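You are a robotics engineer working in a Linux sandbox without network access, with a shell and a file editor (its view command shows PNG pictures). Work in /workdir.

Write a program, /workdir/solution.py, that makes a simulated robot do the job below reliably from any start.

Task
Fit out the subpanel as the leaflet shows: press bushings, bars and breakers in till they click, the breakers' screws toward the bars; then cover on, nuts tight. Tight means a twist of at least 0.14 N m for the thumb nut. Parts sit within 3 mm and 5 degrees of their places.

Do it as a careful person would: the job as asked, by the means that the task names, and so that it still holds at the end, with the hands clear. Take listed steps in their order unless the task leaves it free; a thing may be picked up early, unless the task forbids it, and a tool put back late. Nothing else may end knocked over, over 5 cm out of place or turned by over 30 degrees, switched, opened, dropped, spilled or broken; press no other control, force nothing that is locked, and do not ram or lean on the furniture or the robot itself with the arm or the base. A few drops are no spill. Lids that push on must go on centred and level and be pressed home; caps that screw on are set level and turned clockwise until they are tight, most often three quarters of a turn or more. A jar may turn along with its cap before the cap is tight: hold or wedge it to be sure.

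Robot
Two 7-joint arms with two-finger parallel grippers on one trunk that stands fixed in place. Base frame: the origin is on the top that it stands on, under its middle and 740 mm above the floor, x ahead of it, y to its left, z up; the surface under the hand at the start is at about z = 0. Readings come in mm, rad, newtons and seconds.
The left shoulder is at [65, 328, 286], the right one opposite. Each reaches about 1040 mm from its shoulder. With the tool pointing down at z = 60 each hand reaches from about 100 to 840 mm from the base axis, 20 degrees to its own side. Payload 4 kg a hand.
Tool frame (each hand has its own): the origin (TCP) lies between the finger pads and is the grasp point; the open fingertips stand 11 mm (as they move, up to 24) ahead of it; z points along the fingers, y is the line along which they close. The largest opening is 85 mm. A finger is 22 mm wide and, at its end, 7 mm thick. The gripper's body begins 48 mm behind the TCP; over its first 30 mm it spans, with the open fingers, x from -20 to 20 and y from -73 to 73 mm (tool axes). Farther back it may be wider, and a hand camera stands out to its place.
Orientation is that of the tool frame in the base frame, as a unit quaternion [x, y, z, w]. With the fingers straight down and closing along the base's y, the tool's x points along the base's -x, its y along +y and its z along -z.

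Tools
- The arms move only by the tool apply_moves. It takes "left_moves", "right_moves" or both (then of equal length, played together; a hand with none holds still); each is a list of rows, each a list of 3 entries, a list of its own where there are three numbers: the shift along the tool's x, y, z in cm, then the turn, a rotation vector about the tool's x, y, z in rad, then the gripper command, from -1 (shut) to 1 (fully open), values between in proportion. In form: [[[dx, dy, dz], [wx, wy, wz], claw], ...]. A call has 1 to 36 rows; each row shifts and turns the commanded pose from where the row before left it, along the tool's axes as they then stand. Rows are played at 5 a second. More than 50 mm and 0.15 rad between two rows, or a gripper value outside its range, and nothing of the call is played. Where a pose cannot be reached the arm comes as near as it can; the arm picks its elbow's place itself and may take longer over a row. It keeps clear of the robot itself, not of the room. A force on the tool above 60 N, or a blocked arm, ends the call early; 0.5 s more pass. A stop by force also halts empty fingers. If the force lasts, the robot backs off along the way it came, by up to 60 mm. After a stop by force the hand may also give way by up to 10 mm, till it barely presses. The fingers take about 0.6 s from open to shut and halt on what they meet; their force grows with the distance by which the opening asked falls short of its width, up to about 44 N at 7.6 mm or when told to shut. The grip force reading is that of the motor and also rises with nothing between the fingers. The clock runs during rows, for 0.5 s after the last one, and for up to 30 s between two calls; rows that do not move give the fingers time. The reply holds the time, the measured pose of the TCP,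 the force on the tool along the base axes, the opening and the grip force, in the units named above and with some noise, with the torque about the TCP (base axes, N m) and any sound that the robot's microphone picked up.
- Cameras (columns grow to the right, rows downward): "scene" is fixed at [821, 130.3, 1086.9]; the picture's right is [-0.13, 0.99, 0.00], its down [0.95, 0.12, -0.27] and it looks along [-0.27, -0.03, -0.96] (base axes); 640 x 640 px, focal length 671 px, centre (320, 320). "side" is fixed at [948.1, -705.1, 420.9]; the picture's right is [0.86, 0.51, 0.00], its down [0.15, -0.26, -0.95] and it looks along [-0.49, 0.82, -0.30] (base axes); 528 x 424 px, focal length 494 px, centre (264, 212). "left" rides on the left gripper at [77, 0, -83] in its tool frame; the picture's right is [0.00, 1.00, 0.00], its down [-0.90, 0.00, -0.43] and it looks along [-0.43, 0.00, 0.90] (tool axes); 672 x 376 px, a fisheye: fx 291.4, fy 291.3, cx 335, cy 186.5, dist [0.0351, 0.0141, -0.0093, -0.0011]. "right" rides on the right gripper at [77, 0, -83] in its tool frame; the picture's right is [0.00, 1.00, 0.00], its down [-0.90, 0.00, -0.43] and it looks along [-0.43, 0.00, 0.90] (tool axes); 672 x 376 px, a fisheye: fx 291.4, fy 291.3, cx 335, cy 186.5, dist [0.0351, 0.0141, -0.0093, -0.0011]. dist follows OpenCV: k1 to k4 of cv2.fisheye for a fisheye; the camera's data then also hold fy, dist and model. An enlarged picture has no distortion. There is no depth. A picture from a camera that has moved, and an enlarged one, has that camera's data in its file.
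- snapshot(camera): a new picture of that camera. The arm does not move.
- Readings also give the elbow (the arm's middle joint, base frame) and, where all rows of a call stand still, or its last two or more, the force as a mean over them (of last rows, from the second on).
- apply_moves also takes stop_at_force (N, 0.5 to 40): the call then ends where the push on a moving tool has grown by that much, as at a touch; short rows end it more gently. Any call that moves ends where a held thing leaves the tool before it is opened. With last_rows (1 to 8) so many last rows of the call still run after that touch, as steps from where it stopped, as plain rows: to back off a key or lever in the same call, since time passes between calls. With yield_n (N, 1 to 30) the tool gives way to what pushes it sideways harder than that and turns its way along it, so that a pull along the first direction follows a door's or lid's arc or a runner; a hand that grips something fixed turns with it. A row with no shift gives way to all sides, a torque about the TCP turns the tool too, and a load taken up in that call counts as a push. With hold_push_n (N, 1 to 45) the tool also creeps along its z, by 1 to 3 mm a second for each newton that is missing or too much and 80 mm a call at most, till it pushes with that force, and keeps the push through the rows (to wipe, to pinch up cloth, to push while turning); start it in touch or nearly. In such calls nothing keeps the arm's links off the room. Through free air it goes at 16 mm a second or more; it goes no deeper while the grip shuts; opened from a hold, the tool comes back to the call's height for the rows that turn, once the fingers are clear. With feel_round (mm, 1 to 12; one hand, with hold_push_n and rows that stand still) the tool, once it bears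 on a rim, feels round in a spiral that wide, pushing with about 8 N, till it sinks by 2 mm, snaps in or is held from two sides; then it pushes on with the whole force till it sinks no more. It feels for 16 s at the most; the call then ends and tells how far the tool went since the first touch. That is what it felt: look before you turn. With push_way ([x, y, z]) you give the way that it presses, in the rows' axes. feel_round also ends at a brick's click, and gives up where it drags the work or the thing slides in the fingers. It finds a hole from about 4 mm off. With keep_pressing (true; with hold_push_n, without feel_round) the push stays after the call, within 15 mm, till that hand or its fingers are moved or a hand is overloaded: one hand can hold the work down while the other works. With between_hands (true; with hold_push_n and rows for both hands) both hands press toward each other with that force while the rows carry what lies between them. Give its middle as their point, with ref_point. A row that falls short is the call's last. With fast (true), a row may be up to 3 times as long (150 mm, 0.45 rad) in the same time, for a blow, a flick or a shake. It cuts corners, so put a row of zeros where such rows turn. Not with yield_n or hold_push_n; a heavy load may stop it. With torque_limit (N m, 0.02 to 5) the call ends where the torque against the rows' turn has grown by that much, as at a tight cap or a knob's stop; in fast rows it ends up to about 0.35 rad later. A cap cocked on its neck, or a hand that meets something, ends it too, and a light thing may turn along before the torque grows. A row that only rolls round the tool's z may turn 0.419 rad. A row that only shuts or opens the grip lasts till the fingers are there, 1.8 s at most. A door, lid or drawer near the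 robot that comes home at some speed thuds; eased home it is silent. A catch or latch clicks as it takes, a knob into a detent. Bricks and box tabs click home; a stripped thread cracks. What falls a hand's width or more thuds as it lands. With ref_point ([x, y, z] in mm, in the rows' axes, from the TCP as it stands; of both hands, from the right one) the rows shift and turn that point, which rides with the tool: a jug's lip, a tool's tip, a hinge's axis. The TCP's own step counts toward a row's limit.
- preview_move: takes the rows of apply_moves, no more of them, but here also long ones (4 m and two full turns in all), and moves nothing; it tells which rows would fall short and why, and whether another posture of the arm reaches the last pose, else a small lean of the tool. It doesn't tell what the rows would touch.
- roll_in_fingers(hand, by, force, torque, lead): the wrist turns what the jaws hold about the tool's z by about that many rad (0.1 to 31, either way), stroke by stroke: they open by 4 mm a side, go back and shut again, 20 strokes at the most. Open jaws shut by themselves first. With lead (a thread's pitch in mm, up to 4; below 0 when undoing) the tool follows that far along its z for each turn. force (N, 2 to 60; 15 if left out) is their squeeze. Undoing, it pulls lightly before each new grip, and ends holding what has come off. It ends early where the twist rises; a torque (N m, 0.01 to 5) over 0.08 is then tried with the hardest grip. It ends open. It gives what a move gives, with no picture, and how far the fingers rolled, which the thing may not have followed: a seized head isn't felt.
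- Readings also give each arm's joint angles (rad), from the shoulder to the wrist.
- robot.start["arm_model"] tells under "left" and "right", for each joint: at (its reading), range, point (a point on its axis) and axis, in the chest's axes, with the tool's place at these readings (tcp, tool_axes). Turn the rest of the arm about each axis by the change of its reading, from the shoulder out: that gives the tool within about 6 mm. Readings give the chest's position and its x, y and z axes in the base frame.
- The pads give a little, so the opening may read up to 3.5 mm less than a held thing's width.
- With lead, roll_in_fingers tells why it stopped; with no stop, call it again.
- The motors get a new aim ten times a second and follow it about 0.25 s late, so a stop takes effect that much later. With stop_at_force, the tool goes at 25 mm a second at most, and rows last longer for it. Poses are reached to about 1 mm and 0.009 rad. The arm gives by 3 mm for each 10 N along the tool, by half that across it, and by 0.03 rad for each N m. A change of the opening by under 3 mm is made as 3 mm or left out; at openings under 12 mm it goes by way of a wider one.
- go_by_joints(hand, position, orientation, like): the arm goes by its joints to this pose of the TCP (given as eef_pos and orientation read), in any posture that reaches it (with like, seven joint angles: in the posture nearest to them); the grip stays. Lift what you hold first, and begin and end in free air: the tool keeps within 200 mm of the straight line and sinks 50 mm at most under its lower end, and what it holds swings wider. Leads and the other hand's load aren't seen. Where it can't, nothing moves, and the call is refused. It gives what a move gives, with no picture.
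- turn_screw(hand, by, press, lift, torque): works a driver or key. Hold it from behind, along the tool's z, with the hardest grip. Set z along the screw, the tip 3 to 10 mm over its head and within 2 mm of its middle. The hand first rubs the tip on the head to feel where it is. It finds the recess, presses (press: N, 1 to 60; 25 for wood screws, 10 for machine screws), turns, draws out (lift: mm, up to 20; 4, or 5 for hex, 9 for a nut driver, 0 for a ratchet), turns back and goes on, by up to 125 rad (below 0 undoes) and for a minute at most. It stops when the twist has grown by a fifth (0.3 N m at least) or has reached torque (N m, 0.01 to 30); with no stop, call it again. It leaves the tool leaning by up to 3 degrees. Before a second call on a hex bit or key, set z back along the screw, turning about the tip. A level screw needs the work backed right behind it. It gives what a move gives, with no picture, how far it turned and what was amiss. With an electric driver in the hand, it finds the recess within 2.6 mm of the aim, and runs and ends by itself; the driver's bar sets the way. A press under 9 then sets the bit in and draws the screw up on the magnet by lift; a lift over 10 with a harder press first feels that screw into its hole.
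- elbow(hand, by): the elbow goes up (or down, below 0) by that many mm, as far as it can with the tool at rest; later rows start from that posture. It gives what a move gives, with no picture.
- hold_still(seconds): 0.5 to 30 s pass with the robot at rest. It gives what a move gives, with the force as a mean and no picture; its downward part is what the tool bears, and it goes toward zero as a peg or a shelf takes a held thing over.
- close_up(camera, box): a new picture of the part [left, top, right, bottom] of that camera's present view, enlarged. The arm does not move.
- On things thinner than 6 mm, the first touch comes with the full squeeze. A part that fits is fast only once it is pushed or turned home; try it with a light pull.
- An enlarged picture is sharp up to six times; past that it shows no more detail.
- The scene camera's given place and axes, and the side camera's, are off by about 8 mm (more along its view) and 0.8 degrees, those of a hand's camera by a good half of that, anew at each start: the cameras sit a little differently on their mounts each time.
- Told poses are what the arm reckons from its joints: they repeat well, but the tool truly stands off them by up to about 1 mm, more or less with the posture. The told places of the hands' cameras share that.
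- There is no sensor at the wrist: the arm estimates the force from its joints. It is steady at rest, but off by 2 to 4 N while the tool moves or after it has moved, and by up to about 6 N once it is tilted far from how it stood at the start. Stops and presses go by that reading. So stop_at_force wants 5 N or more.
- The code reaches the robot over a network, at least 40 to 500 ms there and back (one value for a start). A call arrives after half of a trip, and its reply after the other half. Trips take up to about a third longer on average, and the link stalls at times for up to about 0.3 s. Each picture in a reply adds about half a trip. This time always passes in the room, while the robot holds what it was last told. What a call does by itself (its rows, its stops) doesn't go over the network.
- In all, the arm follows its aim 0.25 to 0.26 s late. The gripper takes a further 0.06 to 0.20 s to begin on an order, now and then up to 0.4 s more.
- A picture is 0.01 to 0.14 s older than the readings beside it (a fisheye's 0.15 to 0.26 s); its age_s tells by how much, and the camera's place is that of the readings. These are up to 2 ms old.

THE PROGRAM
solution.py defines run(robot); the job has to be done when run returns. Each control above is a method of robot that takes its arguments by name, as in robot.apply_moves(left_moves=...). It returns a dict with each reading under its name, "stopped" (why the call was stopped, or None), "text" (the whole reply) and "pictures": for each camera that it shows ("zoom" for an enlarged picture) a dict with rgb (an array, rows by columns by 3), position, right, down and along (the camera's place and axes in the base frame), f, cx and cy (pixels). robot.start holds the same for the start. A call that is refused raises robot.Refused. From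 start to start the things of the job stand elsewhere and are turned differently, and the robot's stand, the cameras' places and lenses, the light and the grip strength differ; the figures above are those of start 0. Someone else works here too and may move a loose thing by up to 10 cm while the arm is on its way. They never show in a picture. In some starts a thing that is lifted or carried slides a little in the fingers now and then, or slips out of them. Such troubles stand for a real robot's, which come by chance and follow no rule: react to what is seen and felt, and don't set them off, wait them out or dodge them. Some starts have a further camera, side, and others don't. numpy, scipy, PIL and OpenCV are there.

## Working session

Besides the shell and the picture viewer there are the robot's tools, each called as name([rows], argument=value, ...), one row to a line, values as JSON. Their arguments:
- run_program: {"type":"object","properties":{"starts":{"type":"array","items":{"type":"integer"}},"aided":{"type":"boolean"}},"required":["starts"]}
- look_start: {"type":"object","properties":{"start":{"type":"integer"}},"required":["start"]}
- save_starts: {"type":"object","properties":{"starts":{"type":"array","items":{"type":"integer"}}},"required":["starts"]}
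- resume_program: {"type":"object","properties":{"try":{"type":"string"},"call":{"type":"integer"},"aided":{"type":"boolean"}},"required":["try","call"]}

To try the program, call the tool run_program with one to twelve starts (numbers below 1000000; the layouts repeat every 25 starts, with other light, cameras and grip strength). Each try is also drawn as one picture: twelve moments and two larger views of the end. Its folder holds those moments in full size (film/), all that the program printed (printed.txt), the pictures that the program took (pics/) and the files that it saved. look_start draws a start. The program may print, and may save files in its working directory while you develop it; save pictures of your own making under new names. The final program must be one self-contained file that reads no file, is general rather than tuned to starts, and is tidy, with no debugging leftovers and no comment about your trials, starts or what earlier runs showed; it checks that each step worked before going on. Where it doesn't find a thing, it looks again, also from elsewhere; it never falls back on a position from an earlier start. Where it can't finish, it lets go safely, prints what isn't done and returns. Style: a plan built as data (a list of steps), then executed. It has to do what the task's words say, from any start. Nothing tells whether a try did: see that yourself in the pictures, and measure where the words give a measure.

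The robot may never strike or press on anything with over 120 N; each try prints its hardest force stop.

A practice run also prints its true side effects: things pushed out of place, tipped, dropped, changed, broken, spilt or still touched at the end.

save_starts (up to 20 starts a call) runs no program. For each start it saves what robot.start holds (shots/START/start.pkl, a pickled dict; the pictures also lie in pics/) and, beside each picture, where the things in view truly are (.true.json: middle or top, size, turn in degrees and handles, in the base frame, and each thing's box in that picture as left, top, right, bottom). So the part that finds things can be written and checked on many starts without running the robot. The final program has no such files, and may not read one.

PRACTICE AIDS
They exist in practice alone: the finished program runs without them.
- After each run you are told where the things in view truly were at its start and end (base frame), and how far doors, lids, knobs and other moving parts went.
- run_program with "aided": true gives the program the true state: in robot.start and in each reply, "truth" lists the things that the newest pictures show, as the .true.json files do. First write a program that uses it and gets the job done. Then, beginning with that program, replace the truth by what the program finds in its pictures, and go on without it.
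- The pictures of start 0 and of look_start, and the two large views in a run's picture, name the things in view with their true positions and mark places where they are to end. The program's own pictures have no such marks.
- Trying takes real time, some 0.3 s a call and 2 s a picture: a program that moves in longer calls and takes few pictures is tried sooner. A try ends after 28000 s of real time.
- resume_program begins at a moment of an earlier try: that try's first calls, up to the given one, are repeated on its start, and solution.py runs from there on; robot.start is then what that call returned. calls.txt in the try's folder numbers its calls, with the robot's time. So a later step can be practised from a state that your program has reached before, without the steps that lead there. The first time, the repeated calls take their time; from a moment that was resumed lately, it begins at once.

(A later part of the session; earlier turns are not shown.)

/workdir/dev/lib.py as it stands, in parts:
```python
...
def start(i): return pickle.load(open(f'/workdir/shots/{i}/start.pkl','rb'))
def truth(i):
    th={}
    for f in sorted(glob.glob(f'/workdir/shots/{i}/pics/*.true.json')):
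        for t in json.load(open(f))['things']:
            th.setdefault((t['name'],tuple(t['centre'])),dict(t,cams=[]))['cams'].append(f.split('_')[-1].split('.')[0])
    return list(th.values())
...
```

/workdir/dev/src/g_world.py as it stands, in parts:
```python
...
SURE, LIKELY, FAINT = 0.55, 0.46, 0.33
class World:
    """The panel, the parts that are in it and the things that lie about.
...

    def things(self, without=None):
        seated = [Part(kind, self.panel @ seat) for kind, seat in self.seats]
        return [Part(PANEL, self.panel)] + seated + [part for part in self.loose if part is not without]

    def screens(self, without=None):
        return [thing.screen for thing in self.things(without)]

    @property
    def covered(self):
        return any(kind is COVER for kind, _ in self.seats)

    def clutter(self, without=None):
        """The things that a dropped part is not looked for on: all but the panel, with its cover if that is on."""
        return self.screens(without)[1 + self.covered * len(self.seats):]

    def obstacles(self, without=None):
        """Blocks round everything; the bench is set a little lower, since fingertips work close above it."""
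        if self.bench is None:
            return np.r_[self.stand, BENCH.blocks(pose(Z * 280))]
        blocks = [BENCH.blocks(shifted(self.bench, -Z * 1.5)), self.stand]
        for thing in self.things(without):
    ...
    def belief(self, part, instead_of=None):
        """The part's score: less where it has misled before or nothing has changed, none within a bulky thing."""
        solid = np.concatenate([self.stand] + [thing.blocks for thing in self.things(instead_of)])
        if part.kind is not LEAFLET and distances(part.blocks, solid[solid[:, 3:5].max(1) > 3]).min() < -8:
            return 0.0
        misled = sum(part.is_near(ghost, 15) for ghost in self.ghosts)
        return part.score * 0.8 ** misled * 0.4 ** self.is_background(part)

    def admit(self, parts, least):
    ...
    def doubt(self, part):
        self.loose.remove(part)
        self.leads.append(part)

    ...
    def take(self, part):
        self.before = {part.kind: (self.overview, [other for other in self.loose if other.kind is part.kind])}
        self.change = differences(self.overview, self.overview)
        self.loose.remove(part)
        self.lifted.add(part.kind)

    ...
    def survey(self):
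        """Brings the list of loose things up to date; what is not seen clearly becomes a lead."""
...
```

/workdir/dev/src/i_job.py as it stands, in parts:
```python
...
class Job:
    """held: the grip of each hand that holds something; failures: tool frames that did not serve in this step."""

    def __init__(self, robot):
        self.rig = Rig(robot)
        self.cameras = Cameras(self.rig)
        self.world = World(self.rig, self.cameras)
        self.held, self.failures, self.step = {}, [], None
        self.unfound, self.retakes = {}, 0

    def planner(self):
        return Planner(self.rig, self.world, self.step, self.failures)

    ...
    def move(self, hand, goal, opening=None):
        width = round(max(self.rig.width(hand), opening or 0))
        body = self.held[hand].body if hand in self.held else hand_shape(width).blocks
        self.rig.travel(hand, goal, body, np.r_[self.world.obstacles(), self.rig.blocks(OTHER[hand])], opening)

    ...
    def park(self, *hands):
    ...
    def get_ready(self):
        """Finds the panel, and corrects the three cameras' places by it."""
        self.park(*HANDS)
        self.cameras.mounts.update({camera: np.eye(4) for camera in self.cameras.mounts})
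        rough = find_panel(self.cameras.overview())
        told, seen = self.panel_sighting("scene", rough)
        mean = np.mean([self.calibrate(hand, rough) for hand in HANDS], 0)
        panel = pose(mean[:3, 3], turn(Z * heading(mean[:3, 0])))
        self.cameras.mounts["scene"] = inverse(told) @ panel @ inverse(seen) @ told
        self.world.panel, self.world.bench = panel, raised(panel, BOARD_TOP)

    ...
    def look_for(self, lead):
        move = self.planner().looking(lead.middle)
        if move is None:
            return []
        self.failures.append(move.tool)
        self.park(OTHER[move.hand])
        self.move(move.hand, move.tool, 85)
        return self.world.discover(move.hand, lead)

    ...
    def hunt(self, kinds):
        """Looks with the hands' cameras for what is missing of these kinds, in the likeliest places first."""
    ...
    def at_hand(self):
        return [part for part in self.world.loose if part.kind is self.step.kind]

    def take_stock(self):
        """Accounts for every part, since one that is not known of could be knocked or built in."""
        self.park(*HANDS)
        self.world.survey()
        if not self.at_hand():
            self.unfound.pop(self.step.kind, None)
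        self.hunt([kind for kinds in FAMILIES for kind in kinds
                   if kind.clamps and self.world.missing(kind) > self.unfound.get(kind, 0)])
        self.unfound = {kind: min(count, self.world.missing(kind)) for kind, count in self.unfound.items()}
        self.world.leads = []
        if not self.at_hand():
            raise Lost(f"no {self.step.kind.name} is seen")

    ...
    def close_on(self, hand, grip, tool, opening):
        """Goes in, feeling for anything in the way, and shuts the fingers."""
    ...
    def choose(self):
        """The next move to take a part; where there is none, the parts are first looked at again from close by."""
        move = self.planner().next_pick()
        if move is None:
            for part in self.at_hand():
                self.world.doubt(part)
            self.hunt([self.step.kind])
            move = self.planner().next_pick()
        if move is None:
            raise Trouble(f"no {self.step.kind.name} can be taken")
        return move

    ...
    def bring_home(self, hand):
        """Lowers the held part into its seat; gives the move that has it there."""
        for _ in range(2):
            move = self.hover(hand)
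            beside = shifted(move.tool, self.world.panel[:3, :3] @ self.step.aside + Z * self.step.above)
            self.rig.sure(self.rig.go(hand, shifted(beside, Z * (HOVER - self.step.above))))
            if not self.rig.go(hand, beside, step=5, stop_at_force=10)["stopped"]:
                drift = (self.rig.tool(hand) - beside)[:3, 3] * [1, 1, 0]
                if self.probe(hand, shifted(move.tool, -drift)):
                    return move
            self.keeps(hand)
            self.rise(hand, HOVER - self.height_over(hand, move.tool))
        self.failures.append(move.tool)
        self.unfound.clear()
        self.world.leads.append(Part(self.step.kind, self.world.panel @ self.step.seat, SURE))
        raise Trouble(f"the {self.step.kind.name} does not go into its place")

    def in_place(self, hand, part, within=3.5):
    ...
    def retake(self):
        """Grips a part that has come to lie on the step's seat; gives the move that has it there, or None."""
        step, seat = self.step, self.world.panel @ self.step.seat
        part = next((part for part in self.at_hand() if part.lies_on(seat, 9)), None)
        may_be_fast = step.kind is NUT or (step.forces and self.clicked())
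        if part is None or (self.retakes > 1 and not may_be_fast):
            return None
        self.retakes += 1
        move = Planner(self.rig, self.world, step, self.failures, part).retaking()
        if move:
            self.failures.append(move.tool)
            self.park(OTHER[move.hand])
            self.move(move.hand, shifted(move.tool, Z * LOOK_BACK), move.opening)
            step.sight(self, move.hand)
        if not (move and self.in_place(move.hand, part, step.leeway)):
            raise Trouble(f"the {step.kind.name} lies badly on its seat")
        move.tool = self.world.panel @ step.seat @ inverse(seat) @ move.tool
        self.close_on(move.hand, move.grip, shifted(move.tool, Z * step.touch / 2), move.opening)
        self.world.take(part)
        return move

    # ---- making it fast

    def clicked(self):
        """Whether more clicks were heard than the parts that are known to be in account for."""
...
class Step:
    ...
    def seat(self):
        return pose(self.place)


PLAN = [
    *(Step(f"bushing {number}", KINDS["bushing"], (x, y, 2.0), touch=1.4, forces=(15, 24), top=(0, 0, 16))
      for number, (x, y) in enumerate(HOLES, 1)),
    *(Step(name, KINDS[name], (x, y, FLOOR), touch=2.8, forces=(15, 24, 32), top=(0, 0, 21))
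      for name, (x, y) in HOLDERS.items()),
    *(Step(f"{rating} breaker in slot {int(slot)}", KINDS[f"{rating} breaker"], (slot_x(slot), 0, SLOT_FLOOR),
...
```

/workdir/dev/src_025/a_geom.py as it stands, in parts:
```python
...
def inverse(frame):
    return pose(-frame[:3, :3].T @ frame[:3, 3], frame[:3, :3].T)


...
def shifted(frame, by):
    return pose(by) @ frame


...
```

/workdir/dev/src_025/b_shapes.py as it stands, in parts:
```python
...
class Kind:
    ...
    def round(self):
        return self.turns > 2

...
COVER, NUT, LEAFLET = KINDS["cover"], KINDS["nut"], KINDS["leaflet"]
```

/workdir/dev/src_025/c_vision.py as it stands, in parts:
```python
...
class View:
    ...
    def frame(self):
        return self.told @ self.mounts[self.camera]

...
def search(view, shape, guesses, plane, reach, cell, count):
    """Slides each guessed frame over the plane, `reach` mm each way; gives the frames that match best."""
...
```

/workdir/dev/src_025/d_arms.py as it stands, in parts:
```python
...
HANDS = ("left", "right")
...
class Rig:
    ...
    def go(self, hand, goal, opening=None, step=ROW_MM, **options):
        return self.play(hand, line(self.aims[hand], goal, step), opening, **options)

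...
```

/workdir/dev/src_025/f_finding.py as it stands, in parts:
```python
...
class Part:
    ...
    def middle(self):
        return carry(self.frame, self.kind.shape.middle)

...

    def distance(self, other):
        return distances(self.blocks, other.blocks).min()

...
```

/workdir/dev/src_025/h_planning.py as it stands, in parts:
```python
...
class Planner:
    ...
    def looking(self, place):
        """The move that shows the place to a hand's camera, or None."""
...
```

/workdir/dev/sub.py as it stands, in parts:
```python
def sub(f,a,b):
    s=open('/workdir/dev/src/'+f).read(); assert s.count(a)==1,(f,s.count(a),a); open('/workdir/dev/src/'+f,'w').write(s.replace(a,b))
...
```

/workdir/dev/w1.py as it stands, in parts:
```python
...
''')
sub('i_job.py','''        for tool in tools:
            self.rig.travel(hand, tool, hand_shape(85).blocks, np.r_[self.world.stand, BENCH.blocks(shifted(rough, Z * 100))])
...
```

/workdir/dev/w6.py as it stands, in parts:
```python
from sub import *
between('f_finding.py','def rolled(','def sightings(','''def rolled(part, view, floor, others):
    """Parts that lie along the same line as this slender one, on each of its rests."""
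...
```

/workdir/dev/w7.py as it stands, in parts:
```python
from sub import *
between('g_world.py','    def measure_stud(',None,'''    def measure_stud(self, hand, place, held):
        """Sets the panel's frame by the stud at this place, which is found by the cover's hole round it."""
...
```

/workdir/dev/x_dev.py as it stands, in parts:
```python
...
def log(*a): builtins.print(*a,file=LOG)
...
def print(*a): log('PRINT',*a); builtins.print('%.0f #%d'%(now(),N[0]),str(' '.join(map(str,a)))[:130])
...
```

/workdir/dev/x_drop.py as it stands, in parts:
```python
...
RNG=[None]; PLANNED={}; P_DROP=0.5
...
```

```bash
cd /workdir; awk '/=== 60 A/{p=1} /=== 20 A/{p=0} p' runs/025_start70/log.txt | awk '/examine/{p=1} p' | cut -c1-170 | grep -v "apply n[0-9]*  \[.*F \[ *-\?[0-4]\.[0-9]* *-\?[0-4]\.[0-9]* *-\?[0-4]\.[0-9]* *\] w [0-9.]* $" | head -70; cd dev; python - <<'E'
from lib import *
print(sorted((round(t['centre'][0]),round(t['centre'][1]),t['name'][:8],i) for i in range(25) for t in truth(i))[:6])
E
```

```text
@260 examine cpu1 s0.62 60 A breaker [-0.6 -3.7 -0.9] [-0.1  0.1 -0.4]
@261 measure_panel cpu1 [ 0.  -3.   1.2] [-0.1 -0.  -0.3]
  #264 584 l apply n12 {'stop_at_force': 10} [ 435.4 -123.1  109.1] F [-0.8  0.8 -3.1] w 44.0 
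  #266 588 l apply n8 {'stop_at_force': 7} [ 435.5 -125.7   96.3] F [ 0.2 -1.2 -1.9] w 44.0 stopped in row 8 (left hand): the force on the tool changed by as much as was 
@265 lower cpu0 0.9
  #267 590 l apply n4 {'hold_push_n': 15} [ 436. -126.   96.] F [-1.9  2.1 13.9] w 44.0 
  #268 591 l apply n4 {'hold_push_n': 24} [ 435.9 -126.1   95.8] F [-3.3  3.2 21.4] w 44.0 
  #269 593 l apply n4 {'hold_push_n': 32} [ 436.2 -126.4   95.8] F [-6.2  5.4 30.8] w 44.0 
  #270 594 l apply n1  [ 436.1 -126.    96. ] F [-1.8  1.8 15.9] w 44.0 
  #271 596 l apply n1  [ 435.9 -126.    96.1] F [-0.3 -0.1 10. ] w 44.0 
  #272 597 l apply n1  [ 436.  -126.2   96.2] F [-0.6  0.3  7.4] w 44.0 
@269 let_go cpu0 off [-1.3 -0.6 
@274 in_place cpu0 True [ 1.  -0.5  1.3] [ 0.1 -0.5  0. ]
  #278 606 l apply n9 {'stop_at_force': 7} [ 447.8 -124.8  109.3] F [-0.3 -0.3  1.5] w 0.0 stopped in row 6 (left hand): the force on the tool changed by as much as was a
  #279 608 l apply n4 {'hold_push_n': 30} [ 449.7 -125.2  108.8] F [-4.5  6.8 28.9] w 0.0 
  #280 610 l apply n4 {'hold_push_n': 38} [ 449.7 -125.2  108.7] F [-7.1  9.9 38.1] w 0.0 
  #281 612 l apply n4 {'hold_push_n': 45} [ 449.8 -125.3  108.6] F [-9.2 12.3 45.8] w 0.0 
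  #282 613 l apply n1  [ 449.8 -125.3  108.6] F [-9.6 13.  47.4] w 0.0 
  #283 614 l apply n1  [ 449.8 -125.4  108.6] F [-10.7  14.1  50.5] w 0.0 
  #284 615 l apply n1  [ 449.9 -125.4  108.6] F [-10.8  14.4  52. ] w 0.0 
PRINT 60 A breaker in slot 1: the 60 A breaker did not click
=== 60 A breaker in slot 1 at 629 s, #289, real 1600
@289 survey cpu9 missing ['15 A breaker']
      gone 15 A b [420. 348.  14.] up[10  0  0] yaw-20 s0.75
@298 changes cpu0 
@299 discover cpu1 lead 15 A b [420. 348.  14.] up[10  0  0] yaw-20 s0.75 -> 15 A b [416. 344.  17.] up[10  1  0] yaw-40 s0.69*
@298 hunt cpu1 15 A breaker:0
@301 measure_panel cpu1 [-0.  -3.4  1.1] [-0.1  0.  -0.2]
@302 in_place cpu0 True [1.2 0.4 1.4] [ 0.  -0.8 -0. ]
  #307 663 l apply n6 {'stop_at_force': 10} [ 439.4 -126.3   95.5] F [-1.  -0.8  1.2] w 53.9 
@300 retake cpu1 RETAKEN
  #309 667 l apply n4 {'hold_push_n': 15} [ 438.3 -126.4   95.3] F [-6.5  2.3 14.8] w 44.0 
  #310 668 l apply n4 {'hold_push_n': 24} [ 438.2 -126.6   95.2] F [-9.   5.4 24.1] w 44.0 
  #311 670 l apply n4 {'hold_push_n': 32} [ 438.2 -126.7   95.1] F [-11.1   8.1  31.9] w 44.0 
  #312 672 l apply n1  [ 438.2 -126.5   95.2] F [-6.7  1.5 17.8] w 44.0 
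  #313 673 l apply n1  [ 438.2 -126.4   95.3] F [-4.9 -0.2 10.3] w 44.0 
  #314 674 l apply n1  [ 438.2 -126.3   95.8] F [-4.  -1.2  7. ] w 44.0 
@311 let_go cpu0 off [-0.2  1.6 
@316 in_place cpu0 True [1.  0.  1.3] [ 0.  -0.6 -0.5]
  #320 684 l apply n9 {'stop_at_force': 7} [ 450.3 -125.6  109.3] F [ 1.1 -0.2  2.3] w 0.0 stopped in row 7 (left hand): the force on the tool changed by as much as was a
  #321 686 l apply n4 {'hold_push_n': 30} [ 451.7 -125.9  108.6] F [-1.6  6.  27.6] w 0.0 
  #322 688 l apply n4 {'hold_push_n': 38} [ 451.7 -125.9  108.5] F [-4.4  9.5 38.6] w 0.0 
  #323 690 l apply n4 {'hold_push_n': 45} [ 451.8 -126.   108.5] F [-6.3 11.4 44.6] w 0.0 
  #324 691 l apply n1  [ 451.8 -126.   108.5] F [-7.1 12.6 47.6] w 0.0 
  #325 692 l apply n1  [ 451.8 -126.1  108.5] F [-7.7 13.1 49.4] w 0.0 
  #326 693 l apply n1  [ 451.8 -126.1  108.5] F [-8.5 13.9 52.3] w 0.0 
PRINT 60 A breaker in slot 1: the 60 A breaker did not click
=== 60 A breaker in slot 1 at 708 s, #331, real 1817
@331 survey cpu0 missing []
@337 hunt cpu0 
@338 measure_panel cpu1 [-0.8 -0.5  0.7] [-0.  -0.1  0.4]
@339 in_place cpu0 True [-0.2  0.1  0.9] [ 0.3 -0.5 -0.2]
  #344 726 r apply n6 {'stop_at_force': 10} [ 437.6 -127.1   94.7] F [1.1 0.3 0.2] w 54.2 
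@337 retake cpu1 RETAKEN
  #346 730 r apply n4 {'hold_push_n': 15} [ 437.5 -126.8   94.7] F [-3.2 -1.5 15.6] w 44.0 
  #347 732 r apply n4 {'hold_push_n': 24} [ 437.7 -126.7   94.5] F [-5.  -2.4 24. ] w 44.0 
  #348 733 r apply n4 {'hold_push_n': 32} [ 436.6 -126.9   93. ] F [-9.6 -4.3 30.3] w 44.0 heard: snap
  #349 734 r apply n1  [ 436.5 -126.9   93. ] F [-3.2  0.3  8.5] w 44.0 
  #350 736 r apply n1  [ 436.6 -126.9   93. ] F [-4.1 -0.6  7. ] w 44.0 
@348 let_go cpu0 off [ 0.3  0.9 
[(149, 149, 'double b', 12), (156, 279, 'black si', 12), (166, 173, 'double b', 1), (172, 33, 'leaflet', 14), (177, 24, 'leaflet', 4), (181, -25, 'leaflet', 0)]
```

```bash
cd /workdir; awk '/=== 20 A breaker in slot 3/{p=1} /=== 15 A/{p=0} p' runs/025_start58/log.txt | awk '/measure_panel/{p=1} p' | cut -c1-170 | grep -v "apply n[0-9]*  \[.*F \[ *-\?[0-4]\.[0-9]* *-\?[0-4]\.[0-9]* *-\?[0-4]\.[0-9]* *\] w [0-9.]* $" | head -50
```

```text
@320 measure_panel cpu1 [-0.7 -1.9  0.4] [ 0.  -0.  -0.1]
  #323 591 l apply n12 {'stop_at_force': 10} [435.2 -83.8 103.3] F [ 1.6 -0.2  2.6] w 44.0 
  #325 594 l apply n8 {'stop_at_force': 7} [436.2 -86.3  94.4] F [ 1.4 -0.2  3.5] w 44.0 stopped in row 7 (left hand): the force on the tool changed by as much as was ask
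@324 lower cpu0 1.3
  #326 596 l apply n4 {'hold_push_n': 15} [436.1 -86.3  94.2] F [ 0.   1.  13.8] w 44.0 
  #327 597 l apply n4 {'hold_push_n': 24} [436.2 -86.3  94. ] F [-2.8  4.2 23.9] w 44.0 
  #328 599 l apply n4 {'hold_push_n': 32} [436.3 -86.4  93.9] F [-4.5  6.2 30.5] w 44.0 
  #329 600 l apply n1  [436.2 -86.4  94.1] F [-0.9  1.1 16.2] w 44.0 
  #330 601 l apply n1  [436.2 -86.4  94.2] F [ 1.  -1.1  9.2] w 44.0 
  #331 602 l apply n1  [436.  -86.4  94.3] F [ 1.3 -1.8  6. ] w 44.0 
@328 let_go cpu0 off [-0.2 -0.5 
@333 in_place cpu0 True [ 0.9 -0.2  1.9] [ 0.1  0.1 -0.1]
  #337 610 l apply n9 {'stop_at_force': 7} [446.4 -88.2 108.8] F [ 3.3 -0.9  2.5] w 0.0 stopped in row 7 (left hand): the force on the tool changed by as much as was aske
  #338 611 l apply n4 {'hold_push_n': 30} [448.  -88.9 108.1] F [-0.9  6.  28.9] w 0.0 
  #339 613 l apply n4 {'hold_push_n': 38} [448. -89. 108.] F [-3.6  8.9 38.7] w 0.0 
  #340 614 l apply n4 {'hold_push_n': 45} [448.  -89.  107.9] F [-5.5 10.9 45.2] w 0.0 
  #341 615 l apply n1  [448.  -89.  107.9] F [-5.9 11.4 47. ] w 0.0 
  #342 616 l apply n1  [448.  -89.  107.9] F [-6.9 12.2 50.2] w 0.0 
  #343 617 l apply n1  [448.1 -89.1 107.9] F [-7.1 12.9 51.8] w 0.0 
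PRINT 20 A breaker in slot 3: the 20 A breaker did not click
=== 20 A breaker in slot 3 at 628 s, #348, real 1626
@348 survey cpu0 missing []
@355 hunt cpu0 
@357 measure_panel cpu1 [-0.3  0.6 -0.5] [ 0.1 -0.   0.2]
@358 in_place cpu0 True [-0.2 -0.1  1.7] [ 0.3 -0.5  0.1]
  #363 642 r apply n7 {'stop_at_force': 10} [435.3 -85.6  92.6] F [1.6 1.6 1.9] w 54.4 
@355 retake cpu1 RETAKEN
  #365 646 r apply n4 {'hold_push_n': 15} [435.8 -85.1  92.9] F [-1.   0.1 16.8] w 44.0 
  #366 647 r apply n4 {'hold_push_n': 24} [435.9 -85.2  92.8] F [-2.5 -0.4 24.8] w 44.0 
  #367 648 r apply n4 {'hold_push_n': 32} [435.5 -85.4  91.9] F [-4.  -3.1 32.2] w 44.0 heard: snap
  #368 649 r apply n1  [435.5 -85.5  91.9] F [0.2 0.5 9.6] w 44.0 
  #369 650 r apply n1  [435.5 -85.5  91.9] F [1.2 1.1 5.4] w 44.0 
@367 let_go cpu0 off [ 0.5  0.1 
```

```bash
cd /workdir; cat > dev/t81.py <<'E'
import re,glob
for f in sorted(glob.glob('/workdir/runs/02[3-9]_*/log.txt')):
    out=[];step=''
    for l in open(f):
        if l.startswith('==='):
            s=l[4:].split(' at ')[0]
            if s!=step: out.append(' |'+s[:2]+':')
            step=s
        if 'nut' in step or 'cover' in step: continue
        if 'heard' in l and 'snap' in l:
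            m=re.search(r'F \[(.*?)\] w ([\d.]+)',l); fz=float(m[1].split()[2]); out.append('%s%.0f'%('^' if float(m[2])<3 else '',fz))
        if 'in_place' in l: m=re.search(r'(True|False) \[(.*?)\]',l); out.append('(%s)'%','.join(m[2].split()) if m else '?')
        if 'did not click' in l and 'PRINT' in l: out.append('X')
    print(f.split('/')[-2][1:].replace('start',''),''.join(out).replace(' |th:','').replace(' |co:',''))
E
python dev/t81.py
```

```text
23_12  |bu:22 |bu:14 |bu:(-0.3,0.7,0.5)^30 |ne:32 |gr:24 |60:29 |20:22 |15:31 |15:31 |30:13 |20:22 |15:12
23_13  |bu:22 |bu:23 |bu:23 |ne:24 |gr:23 |60:29 |20:23 |15:24 |15:8 |30:31 |20:23 |15:13
23_14  |bu:24 |bu:11 |bu:(-0.3,0.7,0.1)^28 |ne:14 |gr:14 |60:30 |20:22 |15:6 |15:25 |30:32 |20:14 |15:12
23_15  |bu:24 |bu:(0.5,0.4,0.5)^32 |bu:15 |ne:24 |gr:31 |60:30 |20:11 |15:22 |15:30 |30:25 |20:22 |15:21
23_16  |bu:25 |bu:(0.2,0.,0.3)^30 |bu:(-0.5,0.6,-0.4)^30 |ne:30 |gr:13 |60:29 |20:7 |15:-11 |15:24 |30:11 |20:14 |15:18
23_17  |bu:14 |bu:24 |bu:(0.5,-0.4,0.5)^28 |ne:25 |gr:32 |60:(-0.3,0.1,1.1)^30 |20:22 |15:23 |15:23 |30:7 |20:22 |15:-2
23_2  |bu:24 |bu:24 |bu:23 |ne:14 |gr:(0.2,0.4,0.6)^27 |60:29 |20:9 |15:30 |15:10 |30:20 |20:22 |15:19
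23_22  |bu:-1 |bu:(0.2,0.7,0.2)^29 |bu:22 |ne:31 |gr:
23_23  |bu:(0.2,0.8,0.6)^28 |bu:24 |bu:(-0.,-0.3,0.3)^30 |ne:32 |gr:
23_24  |bu:16 |bu:14 |bu:23 |ne:24 |gr:
23_3  |bu:25 |bu:13 |bu:23 |ne:32 |gr:32 |60:23 |20:23 |15:21 |15:32 |30:-5 |20:23 |15:16
23_9  |bu:14 |bu:16 |bu:(-0.2,0.,0.3)^29 |ne:31 |gr:24 |60:31 |20:10 |15:22 |15:22 |30:32 |20:14 |15:22
24_25  |bu:22 |bu:(0.4,0.,1.1)^30 |bu:24 |ne:
24_26  |bu:15 |bu:23 |bu:24 |ne:15 |gr:15 |60:31 |20:12 |15:13 |15:12 |30:14 |20:30 |15:24
24_27  |bu:(0.6,0.4,-0.)^31 |bu:(0.3,0.,0.)^28 |bu:25 |ne:31 |gr:32 |60:30 |20:23 |15:22 |15:19 |30:18 |20:32 |15:20
24_29  |bu:24 |bu:13 |bu:(0.4,-0.2,1.1)^30 |ne:32 |gr:24 |60:22 |20:24 |15:22 |15:24 |30:30 |20:30 |15:13
24_30  |bu:24 |bu:(0.2,-0.1,0.8)^29 |bu:24 |ne:30 |gr:31 |60:14 |20:32 |15:10 |15:18 |30:12 |20:23 |15:32
24_31  |bu:(-0.6,0.5,0.5)^29 |bu:25 |bu:15 |ne:24 |gr:24 |60:22 |20:24 |15:15 |15:22 |30:12 |20:21 |15:31
24_32  |bu:22 |bu:-1 |bu:22 |ne:32 |gr:32 |60:30 |20:14 |15:9 |15:22 |30:24 |20:30 |15:24
24_41  |bu:(0.1,0.6,0.5)^27 |bu:(0.7,0.6,0.5)^29 |bu:24 |ne:24 |gr:24 |60:30 |20:24 |15:23 |15:31 |30:24 |20:28 |15:31
24_45  |bu:23 |bu:14 |bu:14 |ne:23 |gr:22 |60:(0.3,-0.3,1.)^38 |20:13 |15:14 |15:14 |30:22 |20:24 |15:15
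24_47  |bu:(0.,-0.2,0.7)^28 |bu:14 |bu:(-0.2,0.1,0.4)^29 |ne:30 |gr:13 |60:31 |20:23 |15:22 |15:(0.4,-0.3,0.1)X(-0.,-0.,0.8)31 |30:14 |20:24 |15:16
24_48  |bu:24 |bu:22 |bu:22 |ne:14 |gr:23 |60:(0.3,-0.1,0.3)^38 |20:8 |15:19 |15:13 |30:12 |20:34 |15:11
24_49  |bu:(-0.2,0.2,0.5)^28 |bu:25 |bu:25 |ne:15 |gr:11 |60:29 |20:32 |15:11 |15:32 |30:24 |20:12 |15:24
25_50  |bu:23 |bu:14 |bu:15 |ne:24 |gr:24 |60:21 |20:22 |15:13 |15:11 |30:23 |20:31 |15:32
25_51  |bu:23 |bu:(-0.4,0.3,0.1)^28 |bu:23 |ne:24 |gr:25 |60:32 |20:13 |15:23 |15:22 |30:21 |20:14 |15:14
25_53  |bu:23 |bu:16 |bu:(-0.3,0.9,-0.)^30 |ne:24 |gr:31 |60:22 |20:22 |15:8 |15:21 |30:32 |20:21 |15:22
25_58  |bu:(-0.2,0.2,0.3)^38 |bu:(0.5,0.3,0.6)25 |bu:21 |ne:30 |gr:23 |60:23 |20:(0.9,-0.2,1.9)X(-0.2,-0.1,1.7)32 |15:30 |15:31 |30:9 |20:32 |15:19
25_59  |bu:14 |bu:14 |bu:23 |ne:23 |gr:25 |60:9 |20:11 |15:12 |15:13 |30:8 |20:22 |15:23
25_60  |bu:(0.,-0.1,0.3)^29 |bu:24 |bu:(-0.1,0.4,0.6)^29 |ne:24 |gr:15 |60:(1.4,0.4,0.9)^37 |20:22 |15:12 |15:24 |30:29 |20:9 |15:23
25_61  |bu:23 |bu:(0.7,0.1,0.6)^29 |bu:24 |ne:23 |gr:23 |60:(-0.2,-0.1,1.5)^38 |20:10 |15:22 |15:4 |30:31 |20:22 |15:32
25_64  |bu:(-0.1,0.4,0.7)^29 |bu:(-0.5,0.,0.7)(-0.7,0.4,0.7)^29 |bu:(0.2,-0.8,1.2)^29 |ne:32 |gr:23 |60:22 |20:12 |15:8 |15:23 |30:13 |20:30 |15:22
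25_68  |bu:24 |bu:(0.2,0.2,0.6)^30 |bu:14 |ne:24 |gr:24 |60:30 |20:-7 |15:12 |15:22 |30:23 |20:32 |15:22
25_69  |bu:14 |bu:24 |bu:24 |ne:15 |gr:15 |60:(0.3,-0.2,0.4)^38 |20:13 |15:10 |15:18 |30:23 |20:10 |15:9
25_70  |bu:(-0.2,0.1,0.2)^30 |bu:12 |bu:23 |ne:24 |gr:24 |60:(1.,-0.5,1.3)X(1.2,0.4,1.4)(1.,0.,1.3)X(-0.2,0.1,0.9)30 |20:24 |15:31 |15:22 |30:12 |20:22 |15:29
25_71  |bu:14 |bu:22 |bu:(0.6,0.4,1.1)^38 |ne:14 |gr:22 |60:(0.8,1.,-0.4)^45 |20:22 |15:15 |15:33 |30:10 |20:29 |15:12
```

```bash
cd /workdir/dev; python - <<'E'
from sub import *
sub('i_job.py','''        move.tool = self.world.panel @ step.seat @ inverse(seat) @ move.tool
        self.close_on(move.hand, move.grip, shifted(move.tool, Z * step.touch / 2), move.opening)
        self.world.take(part)
        return move
''','''        move.tool = self.world.panel @ step.seat @ inverse(seat) @ move.tool
        tool, off = shifted(move.tool, Z * step.touch / 2), (part.frame - self.world.panel @ step.seat)[:3, 3]
        self.close_on(move.hand, move.grip, shifted(tool, off * [1, 1, 0]), move.opening)
        self.world.take(part)
        if step.forces:
            self.rig.go(move.hand, tool)
        return move
''')
sub('i_job.py','''        self.unfound.clear()
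        self.world.leads.append(Part(self.step.kind, self.world.panel @ self.step.seat, SURE))
''','''        self.unfound.clear()
        self.doubt_those_at_hand()
        self.world.leads.append(Part(self.step.kind, self.world.panel @ self.step.seat, 1.0))
''')
sub('i_job.py','''            for part in self.at_hand():
                self.world.doubt(part)
            self.hunt([self.step.kind])
''','''            self.doubt_those_at_hand()
            self.hunt([self.step.kind])
''')
sub('i_job.py','''    def take_stock(self):
''','''    def doubt_those_at_hand(self):
        for part in self.at_hand():
            self.world.doubt(part)

    def take_stock(self):
''')
sub('i_job.py','''        move = self.planner().looking(lead.middle)
        if move is None:
''','''        move = None if lead.is_behind_robot else self.planner().looking(lead.middle)
        if move is None:
''')
sub('f_finding.py','''    def distance(self, other):
''','''    @property
    def is_behind_robot(self):
        return self.middle[0] < 40

    def distance(self, other):
''')
sub('g_world.py','''            return 0.0
        misled =''','''            return 0.0
        if part.kind.clamps and part.is_behind_robot:
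            return 0.0
        misled =''')
E
grep -n -B3 -A16 "def belief" src/g_world.py; sed -n 1,60p x_drop.py; awk 'length>120{print FILENAME": "FNR}' src/*.py
```

```text
77-        shown = self.overview.shows(points + Z * 2, self.screens(part))
78-        return shown.mean() > 0.4 and np.mean(sample(self.change, self.overview.project(points[shown])[0]) > 0) < 0.3
79-
80:    def belief(self, part, instead_of=None):
81-        """The part's score: less where it has misled before or nothing has changed, none within a bulky thing."""
82-        solid = np.concatenate([self.stand] + [thing.blocks for thing in self.things(instead_of)])
83-        if part.kind is not LEAFLET and distances(part.blocks, solid[solid[:, 3:5].max(1) > 3]).min() < -8:
84-            return 0.0
85-        if part.kind.clamps and part.is_behind_robot:
86-            return 0.0
87-        misled = sum(part.is_near(ghost, 15) for ghost in self.ghosts)
88-        return part.score * 0.8 ** misled * 0.4 ** self.is_background(part)
89-
90-    def admit(self, parts, least):
91-        """Takes on those of the parts that are still missing and likely enough; tells whether there were any."""
92-        count = len(self.loose)
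93-        for part in ranked(parts):
94-            if part.score > least and self.missing(part.kind) > 0 and self.belief(part) > least:
95-                earlier = (lead for lead in self.leads if lead.kind is part.kind and lead.is_near(part, 25))
96-                part.keep_face(next(earlier, part))
# ---- dev: lets go of parts on purpose, to practise finding them again
import zlib
RNG=[None]; PLANNED={}; P_DROP=0.5
def drop_now(j,hand):
    r=j.rig; w=r.width(hand); log('DROP',j.held[hand].kind.name,show(j.held[hand].part(r.tool(hand))))
    r.grip(hand,min(85,w+14)); r.play(hand,[r.aims[hand]]*3); r.rise=None; r.go(hand,shifted(r.aims[hand],Z*RNG[0].choice([45]))); r.grip(hand,0)
    raise Trouble('dropped on purpose')
def due(j,phase):
    if RNG[0] is None: RNG[0]=np.random.default_rng(zlib.crc32(j.rig.robot.start['pictures']['scene']['rgb'].tobytes()))
    if j.step not in PLANNED: PLANNED[j.step]=RNG[0].choice(['lift','way','hover','low'],p=[.3,.25,.25,.2]) if RNG[0].random()<(P_DROP if j.step.kind.small else .7) else None
    if PLANNED[j.step]==phase: PLANNED[j.step]=None; return True
_pick=Job.pick
def pick(j,m):
    _pick(j,m); h=m.hand
    if due(j,'lift'): drop_now(j,h)
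Job.pick=pick
_hover=Job.hover
def hover(j,h):
    if due(j,'way'):
        m=j.planner().seating(h,j.held[h]); g=shifted(m.tool,Z*HOVER); st=j.rig.route(h,g,j.held[h].body,np.r_[j.world.obstacles(),j.rig.blocks(OTHER[h])])
        if st and st[0]: j.rig.play(h,st[0][:max(1,int(len(st[0])*RNG[0].uniform(.3,.95)))])
        drop_now(j,h)
    m=_hover(j,h)
    if due(j,'hover'): drop_now(j,h)
    if due(j,'low'): j.rig.go(h,shifted(m.tool,j.world.panel[:3,:3]@j.step.aside+Z*(j.step.above+RNG[0].uniform(0,15))),step=10); drop_now(j,h)
    return m
Job.hover=hover
```

```bash
cd /workdir/dev; python - <<'E'
from sub import *
sub('i_job.py','''        self.unfound.clear()
        self.doubt_those_at_hand()
        self.world.leads.append(Part(self.step.kind, self.world.panel @ self.step.seat, 1.0))
''','''        self.blocked = True
''')
sub('i_job.py','''        self.park(*HANDS)
        self.world.survey()
''','''        self.park(*HANDS)
        if self.blocked:
            self.doubt_those_at_hand()
            self.world.leads.append(Part(self.step.kind, self.world.panel @ self.step.seat, 1.0))
            self.unfound, self.blocked = {}, False
        self.world.survey()
''')
sub('i_job.py','''        self.unfound, self.retakes = {}, 0
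''','''        self.unfound, self.retakes, self.blocked = {}, 0, False
''')
sub('i_job.py','''    """held: the grip of each hand that holds something; failures: tool frames that did not serve in this step."""
''','''    """Carries out the steps.

    held: the grip of each hand that holds something.  failures: tool frames that did not serve in this step.
    unfound: how many of each kind were looked for in vain.  blocked: whether something may lie on the step's seat.
    """
''')
E
cat > x_nuts.py <<'E'
# ---- dev: cover and nuts only; some nuts are turned over or let go, to practise the recovery
del PLAN[:12]
def due(j,phase):
    if RNG[0] is None: RNG[0]=np.random.default_rng(zlib.crc32(j.rig.robot.start['pictures']['scene']['rgb'].tobytes()))
    if j.step not in PLANNED:
        PLANNED[j.step]=RNG[0].choice(['flip','way','hover','low','none'],p=[.25,.1,.25,.15,.25]) if j.step.kind is NUT else None; log('PLANNED',PLANNED[j.step])
    if PLANNED[j.step]==phase: PLANNED[j.step]=None; return True
_choose=Job.choose
def choose(j):
    if due(j,'flip'):
        for p in j.at_hand(): p.frame=p.frame@NUT.flip
        FL.append(1)
    return _choose(j)
Job.choose=choose
FL=[]
_take=World.take
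def take(W,part):
    _take(W,part)
    if FL:
        FL.clear()
        for p in W.loose:
            if p.kind is NUT and p.frame[2,2]<0: p.frame=p.frame@NUT.flip
World.take=take
E
python build.py x_dev.py x_drop.py x_nuts.py; timeout 200 bash rf.sh "0" "" | cut -c1-200 | tail -5
```

```text
2712 lines
neutral[L w12 t0] 28s/1.5; ground [L w56 t3 R w12 t45] 69s/14.3; 20 A br[L w72 t0 R w44 t45] 55s/6.8; 20 A br[L w72 t19 R w44 t60] 47s/3.5; cover[R w12 t0] 28s/0.6; 
== start 0 robot 538 s 269 calls {'joints': 1, 'elbow': 5}
```

```bash
cd /workdir; ls; ls dev dev/src; wc -l dev/src/*.py solution.py; ls runs | tail -20
```

```text
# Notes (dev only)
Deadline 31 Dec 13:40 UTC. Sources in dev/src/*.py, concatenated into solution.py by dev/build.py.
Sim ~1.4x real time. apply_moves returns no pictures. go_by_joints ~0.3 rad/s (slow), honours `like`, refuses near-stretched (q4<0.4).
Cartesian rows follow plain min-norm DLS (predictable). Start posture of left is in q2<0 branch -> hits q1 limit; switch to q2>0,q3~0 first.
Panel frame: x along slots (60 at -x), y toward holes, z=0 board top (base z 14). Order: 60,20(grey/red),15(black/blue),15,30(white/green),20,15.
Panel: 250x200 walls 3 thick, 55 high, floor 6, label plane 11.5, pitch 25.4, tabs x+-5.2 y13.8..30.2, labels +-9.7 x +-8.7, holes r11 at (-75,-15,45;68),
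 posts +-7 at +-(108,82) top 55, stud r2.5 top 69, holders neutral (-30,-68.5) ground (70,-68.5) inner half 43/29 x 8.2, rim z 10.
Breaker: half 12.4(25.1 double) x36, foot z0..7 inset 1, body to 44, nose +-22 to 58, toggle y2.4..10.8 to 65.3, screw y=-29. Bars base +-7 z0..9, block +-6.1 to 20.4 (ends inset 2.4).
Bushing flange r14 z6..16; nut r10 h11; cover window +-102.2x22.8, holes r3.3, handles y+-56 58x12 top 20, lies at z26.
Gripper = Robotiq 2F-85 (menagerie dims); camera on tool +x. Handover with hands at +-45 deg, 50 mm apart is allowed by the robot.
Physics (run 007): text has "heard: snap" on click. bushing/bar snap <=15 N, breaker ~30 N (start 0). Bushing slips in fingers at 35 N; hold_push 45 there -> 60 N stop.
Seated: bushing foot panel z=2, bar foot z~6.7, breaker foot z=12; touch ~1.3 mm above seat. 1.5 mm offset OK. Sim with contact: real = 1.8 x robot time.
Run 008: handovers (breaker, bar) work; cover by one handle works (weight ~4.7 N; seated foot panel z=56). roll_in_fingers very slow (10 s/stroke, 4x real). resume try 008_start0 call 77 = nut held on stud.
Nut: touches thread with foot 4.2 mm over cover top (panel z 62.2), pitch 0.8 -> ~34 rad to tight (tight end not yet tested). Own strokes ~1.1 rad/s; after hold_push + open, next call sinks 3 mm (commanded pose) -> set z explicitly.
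run_program runs starts in PARALLEL (>=4). Reply costs ~1.1k tokens/start + printed tail -> log to file, print little.
dev
pics
runs
shots
solution.py
start0
dev:
a.png
b.png
base.py
base_a.pkl
base_b.pkl
boxfit.pkl
brief.sh
build.py
c.png
cal0.py
cal1.py
cat.py
d5.pkl
d6.pkl
e1.py
e2.py
e3.py
e4.py
e5.py
e6.py
fake.py
fbox.py
fitdims.py
fparts.py
fparts2.py
g.py
h0_a.pkl
h0_b.pkl
h1_a.pkl
h1_b.pkl
h2_a.pkl
h2_b.pkl
inhand.pkl
kin0.py
lib.py
m0.png
m1.pkl
m12.png
m18.png
m24.png
m6.png
mont.py
n1_a.pkl
n1_b.pkl
n2_a.pkl
n2_b.pkl
n3_a.pkl
n3_b.pkl
n4_a.pkl
n4_b.pkl
o1.txt
o2.txt
prep.py
prof.py
r10.sh
r65.sh
r78.sh
rect.py
rf.sh
rp.py
show.py
src
src_021b
src_022
src_023
src_023b
src_024
src_025
sub.py
t1.py
t10.py
t11.py
t12.py
t13.py
t14.py
t15.py
t16.py
t17.py
t18.py
t19.py
t2.py
t20.py
t21.py
t22.py
t23.py
t24.py
t25.py
t26.py
t27.py
t28.py
t29.py
t3.py
t30.py
t31.py
t32.py
t33.py
t34.py
t35.py
t36.py
t37.py
t38.py
t39.py
t4.py
t40.py
t41.py
t42.py
t43.py
t44.py
t45.py
t46.py
t47.py
t48.py
t49.py
t5.py
t50.py
t51.py
t52.py
t53.py
t54.py
t55.py
t56.py
t57.py
t58.py
t59.py
t6.py
t60.py
t61.py
t62.py
t63.py
t64.py
t65.py
t66.py
t67.py
t68.py
t69.py
t7.py
t70.py
t71.py
t72.py
t73.py
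t74.py
t75.py
t76.py
t77.py
t78.py
t79.py
t8.py
t80.py
t81.py
t9.py
t_gxz.png
t_gy10.png
t_gy25.png
t_gy47.png
t_gy85.png
touch.pkl
tr.py
v0.pkl
w1.py
w2.py
w3.py
w4.py
w5.py
w6.py
w7.py
x1.py
x2.py
x3.py
x4.py
x5.py
x6.py
x_common.py
x_cut.py
x_dev.py
x_drop.py
x_nuts.py

dev/src:
a_geom.py
b_shapes.py
c_vision.py
d_arms.py
e_cameras.py
f_finding.py
g_world.py
h_planning.py
i_job.py
   246 dev/src/a_geom.py
   295 dev/src/b_shapes.py
   280 dev/src/c_vision.py
   250 dev/src/d_arms.py
    60 dev/src/e_cameras.py
   272 dev/src/f_finding.py
   283 dev/src/g_world.py
   285 dev/src/h_planning.py
   590 dev/src/i_job.py
  2712 solution.py
  5273 total
024_start30
024_start31
024_start32
024_start41
024_start45
024_start47
024_start48
024_start49
025_start50
025_start51
025_start53
025_start58
025_start59
025_start60
025_start61
025_start64
025_start68
025_start69
025_start70
025_start71
```

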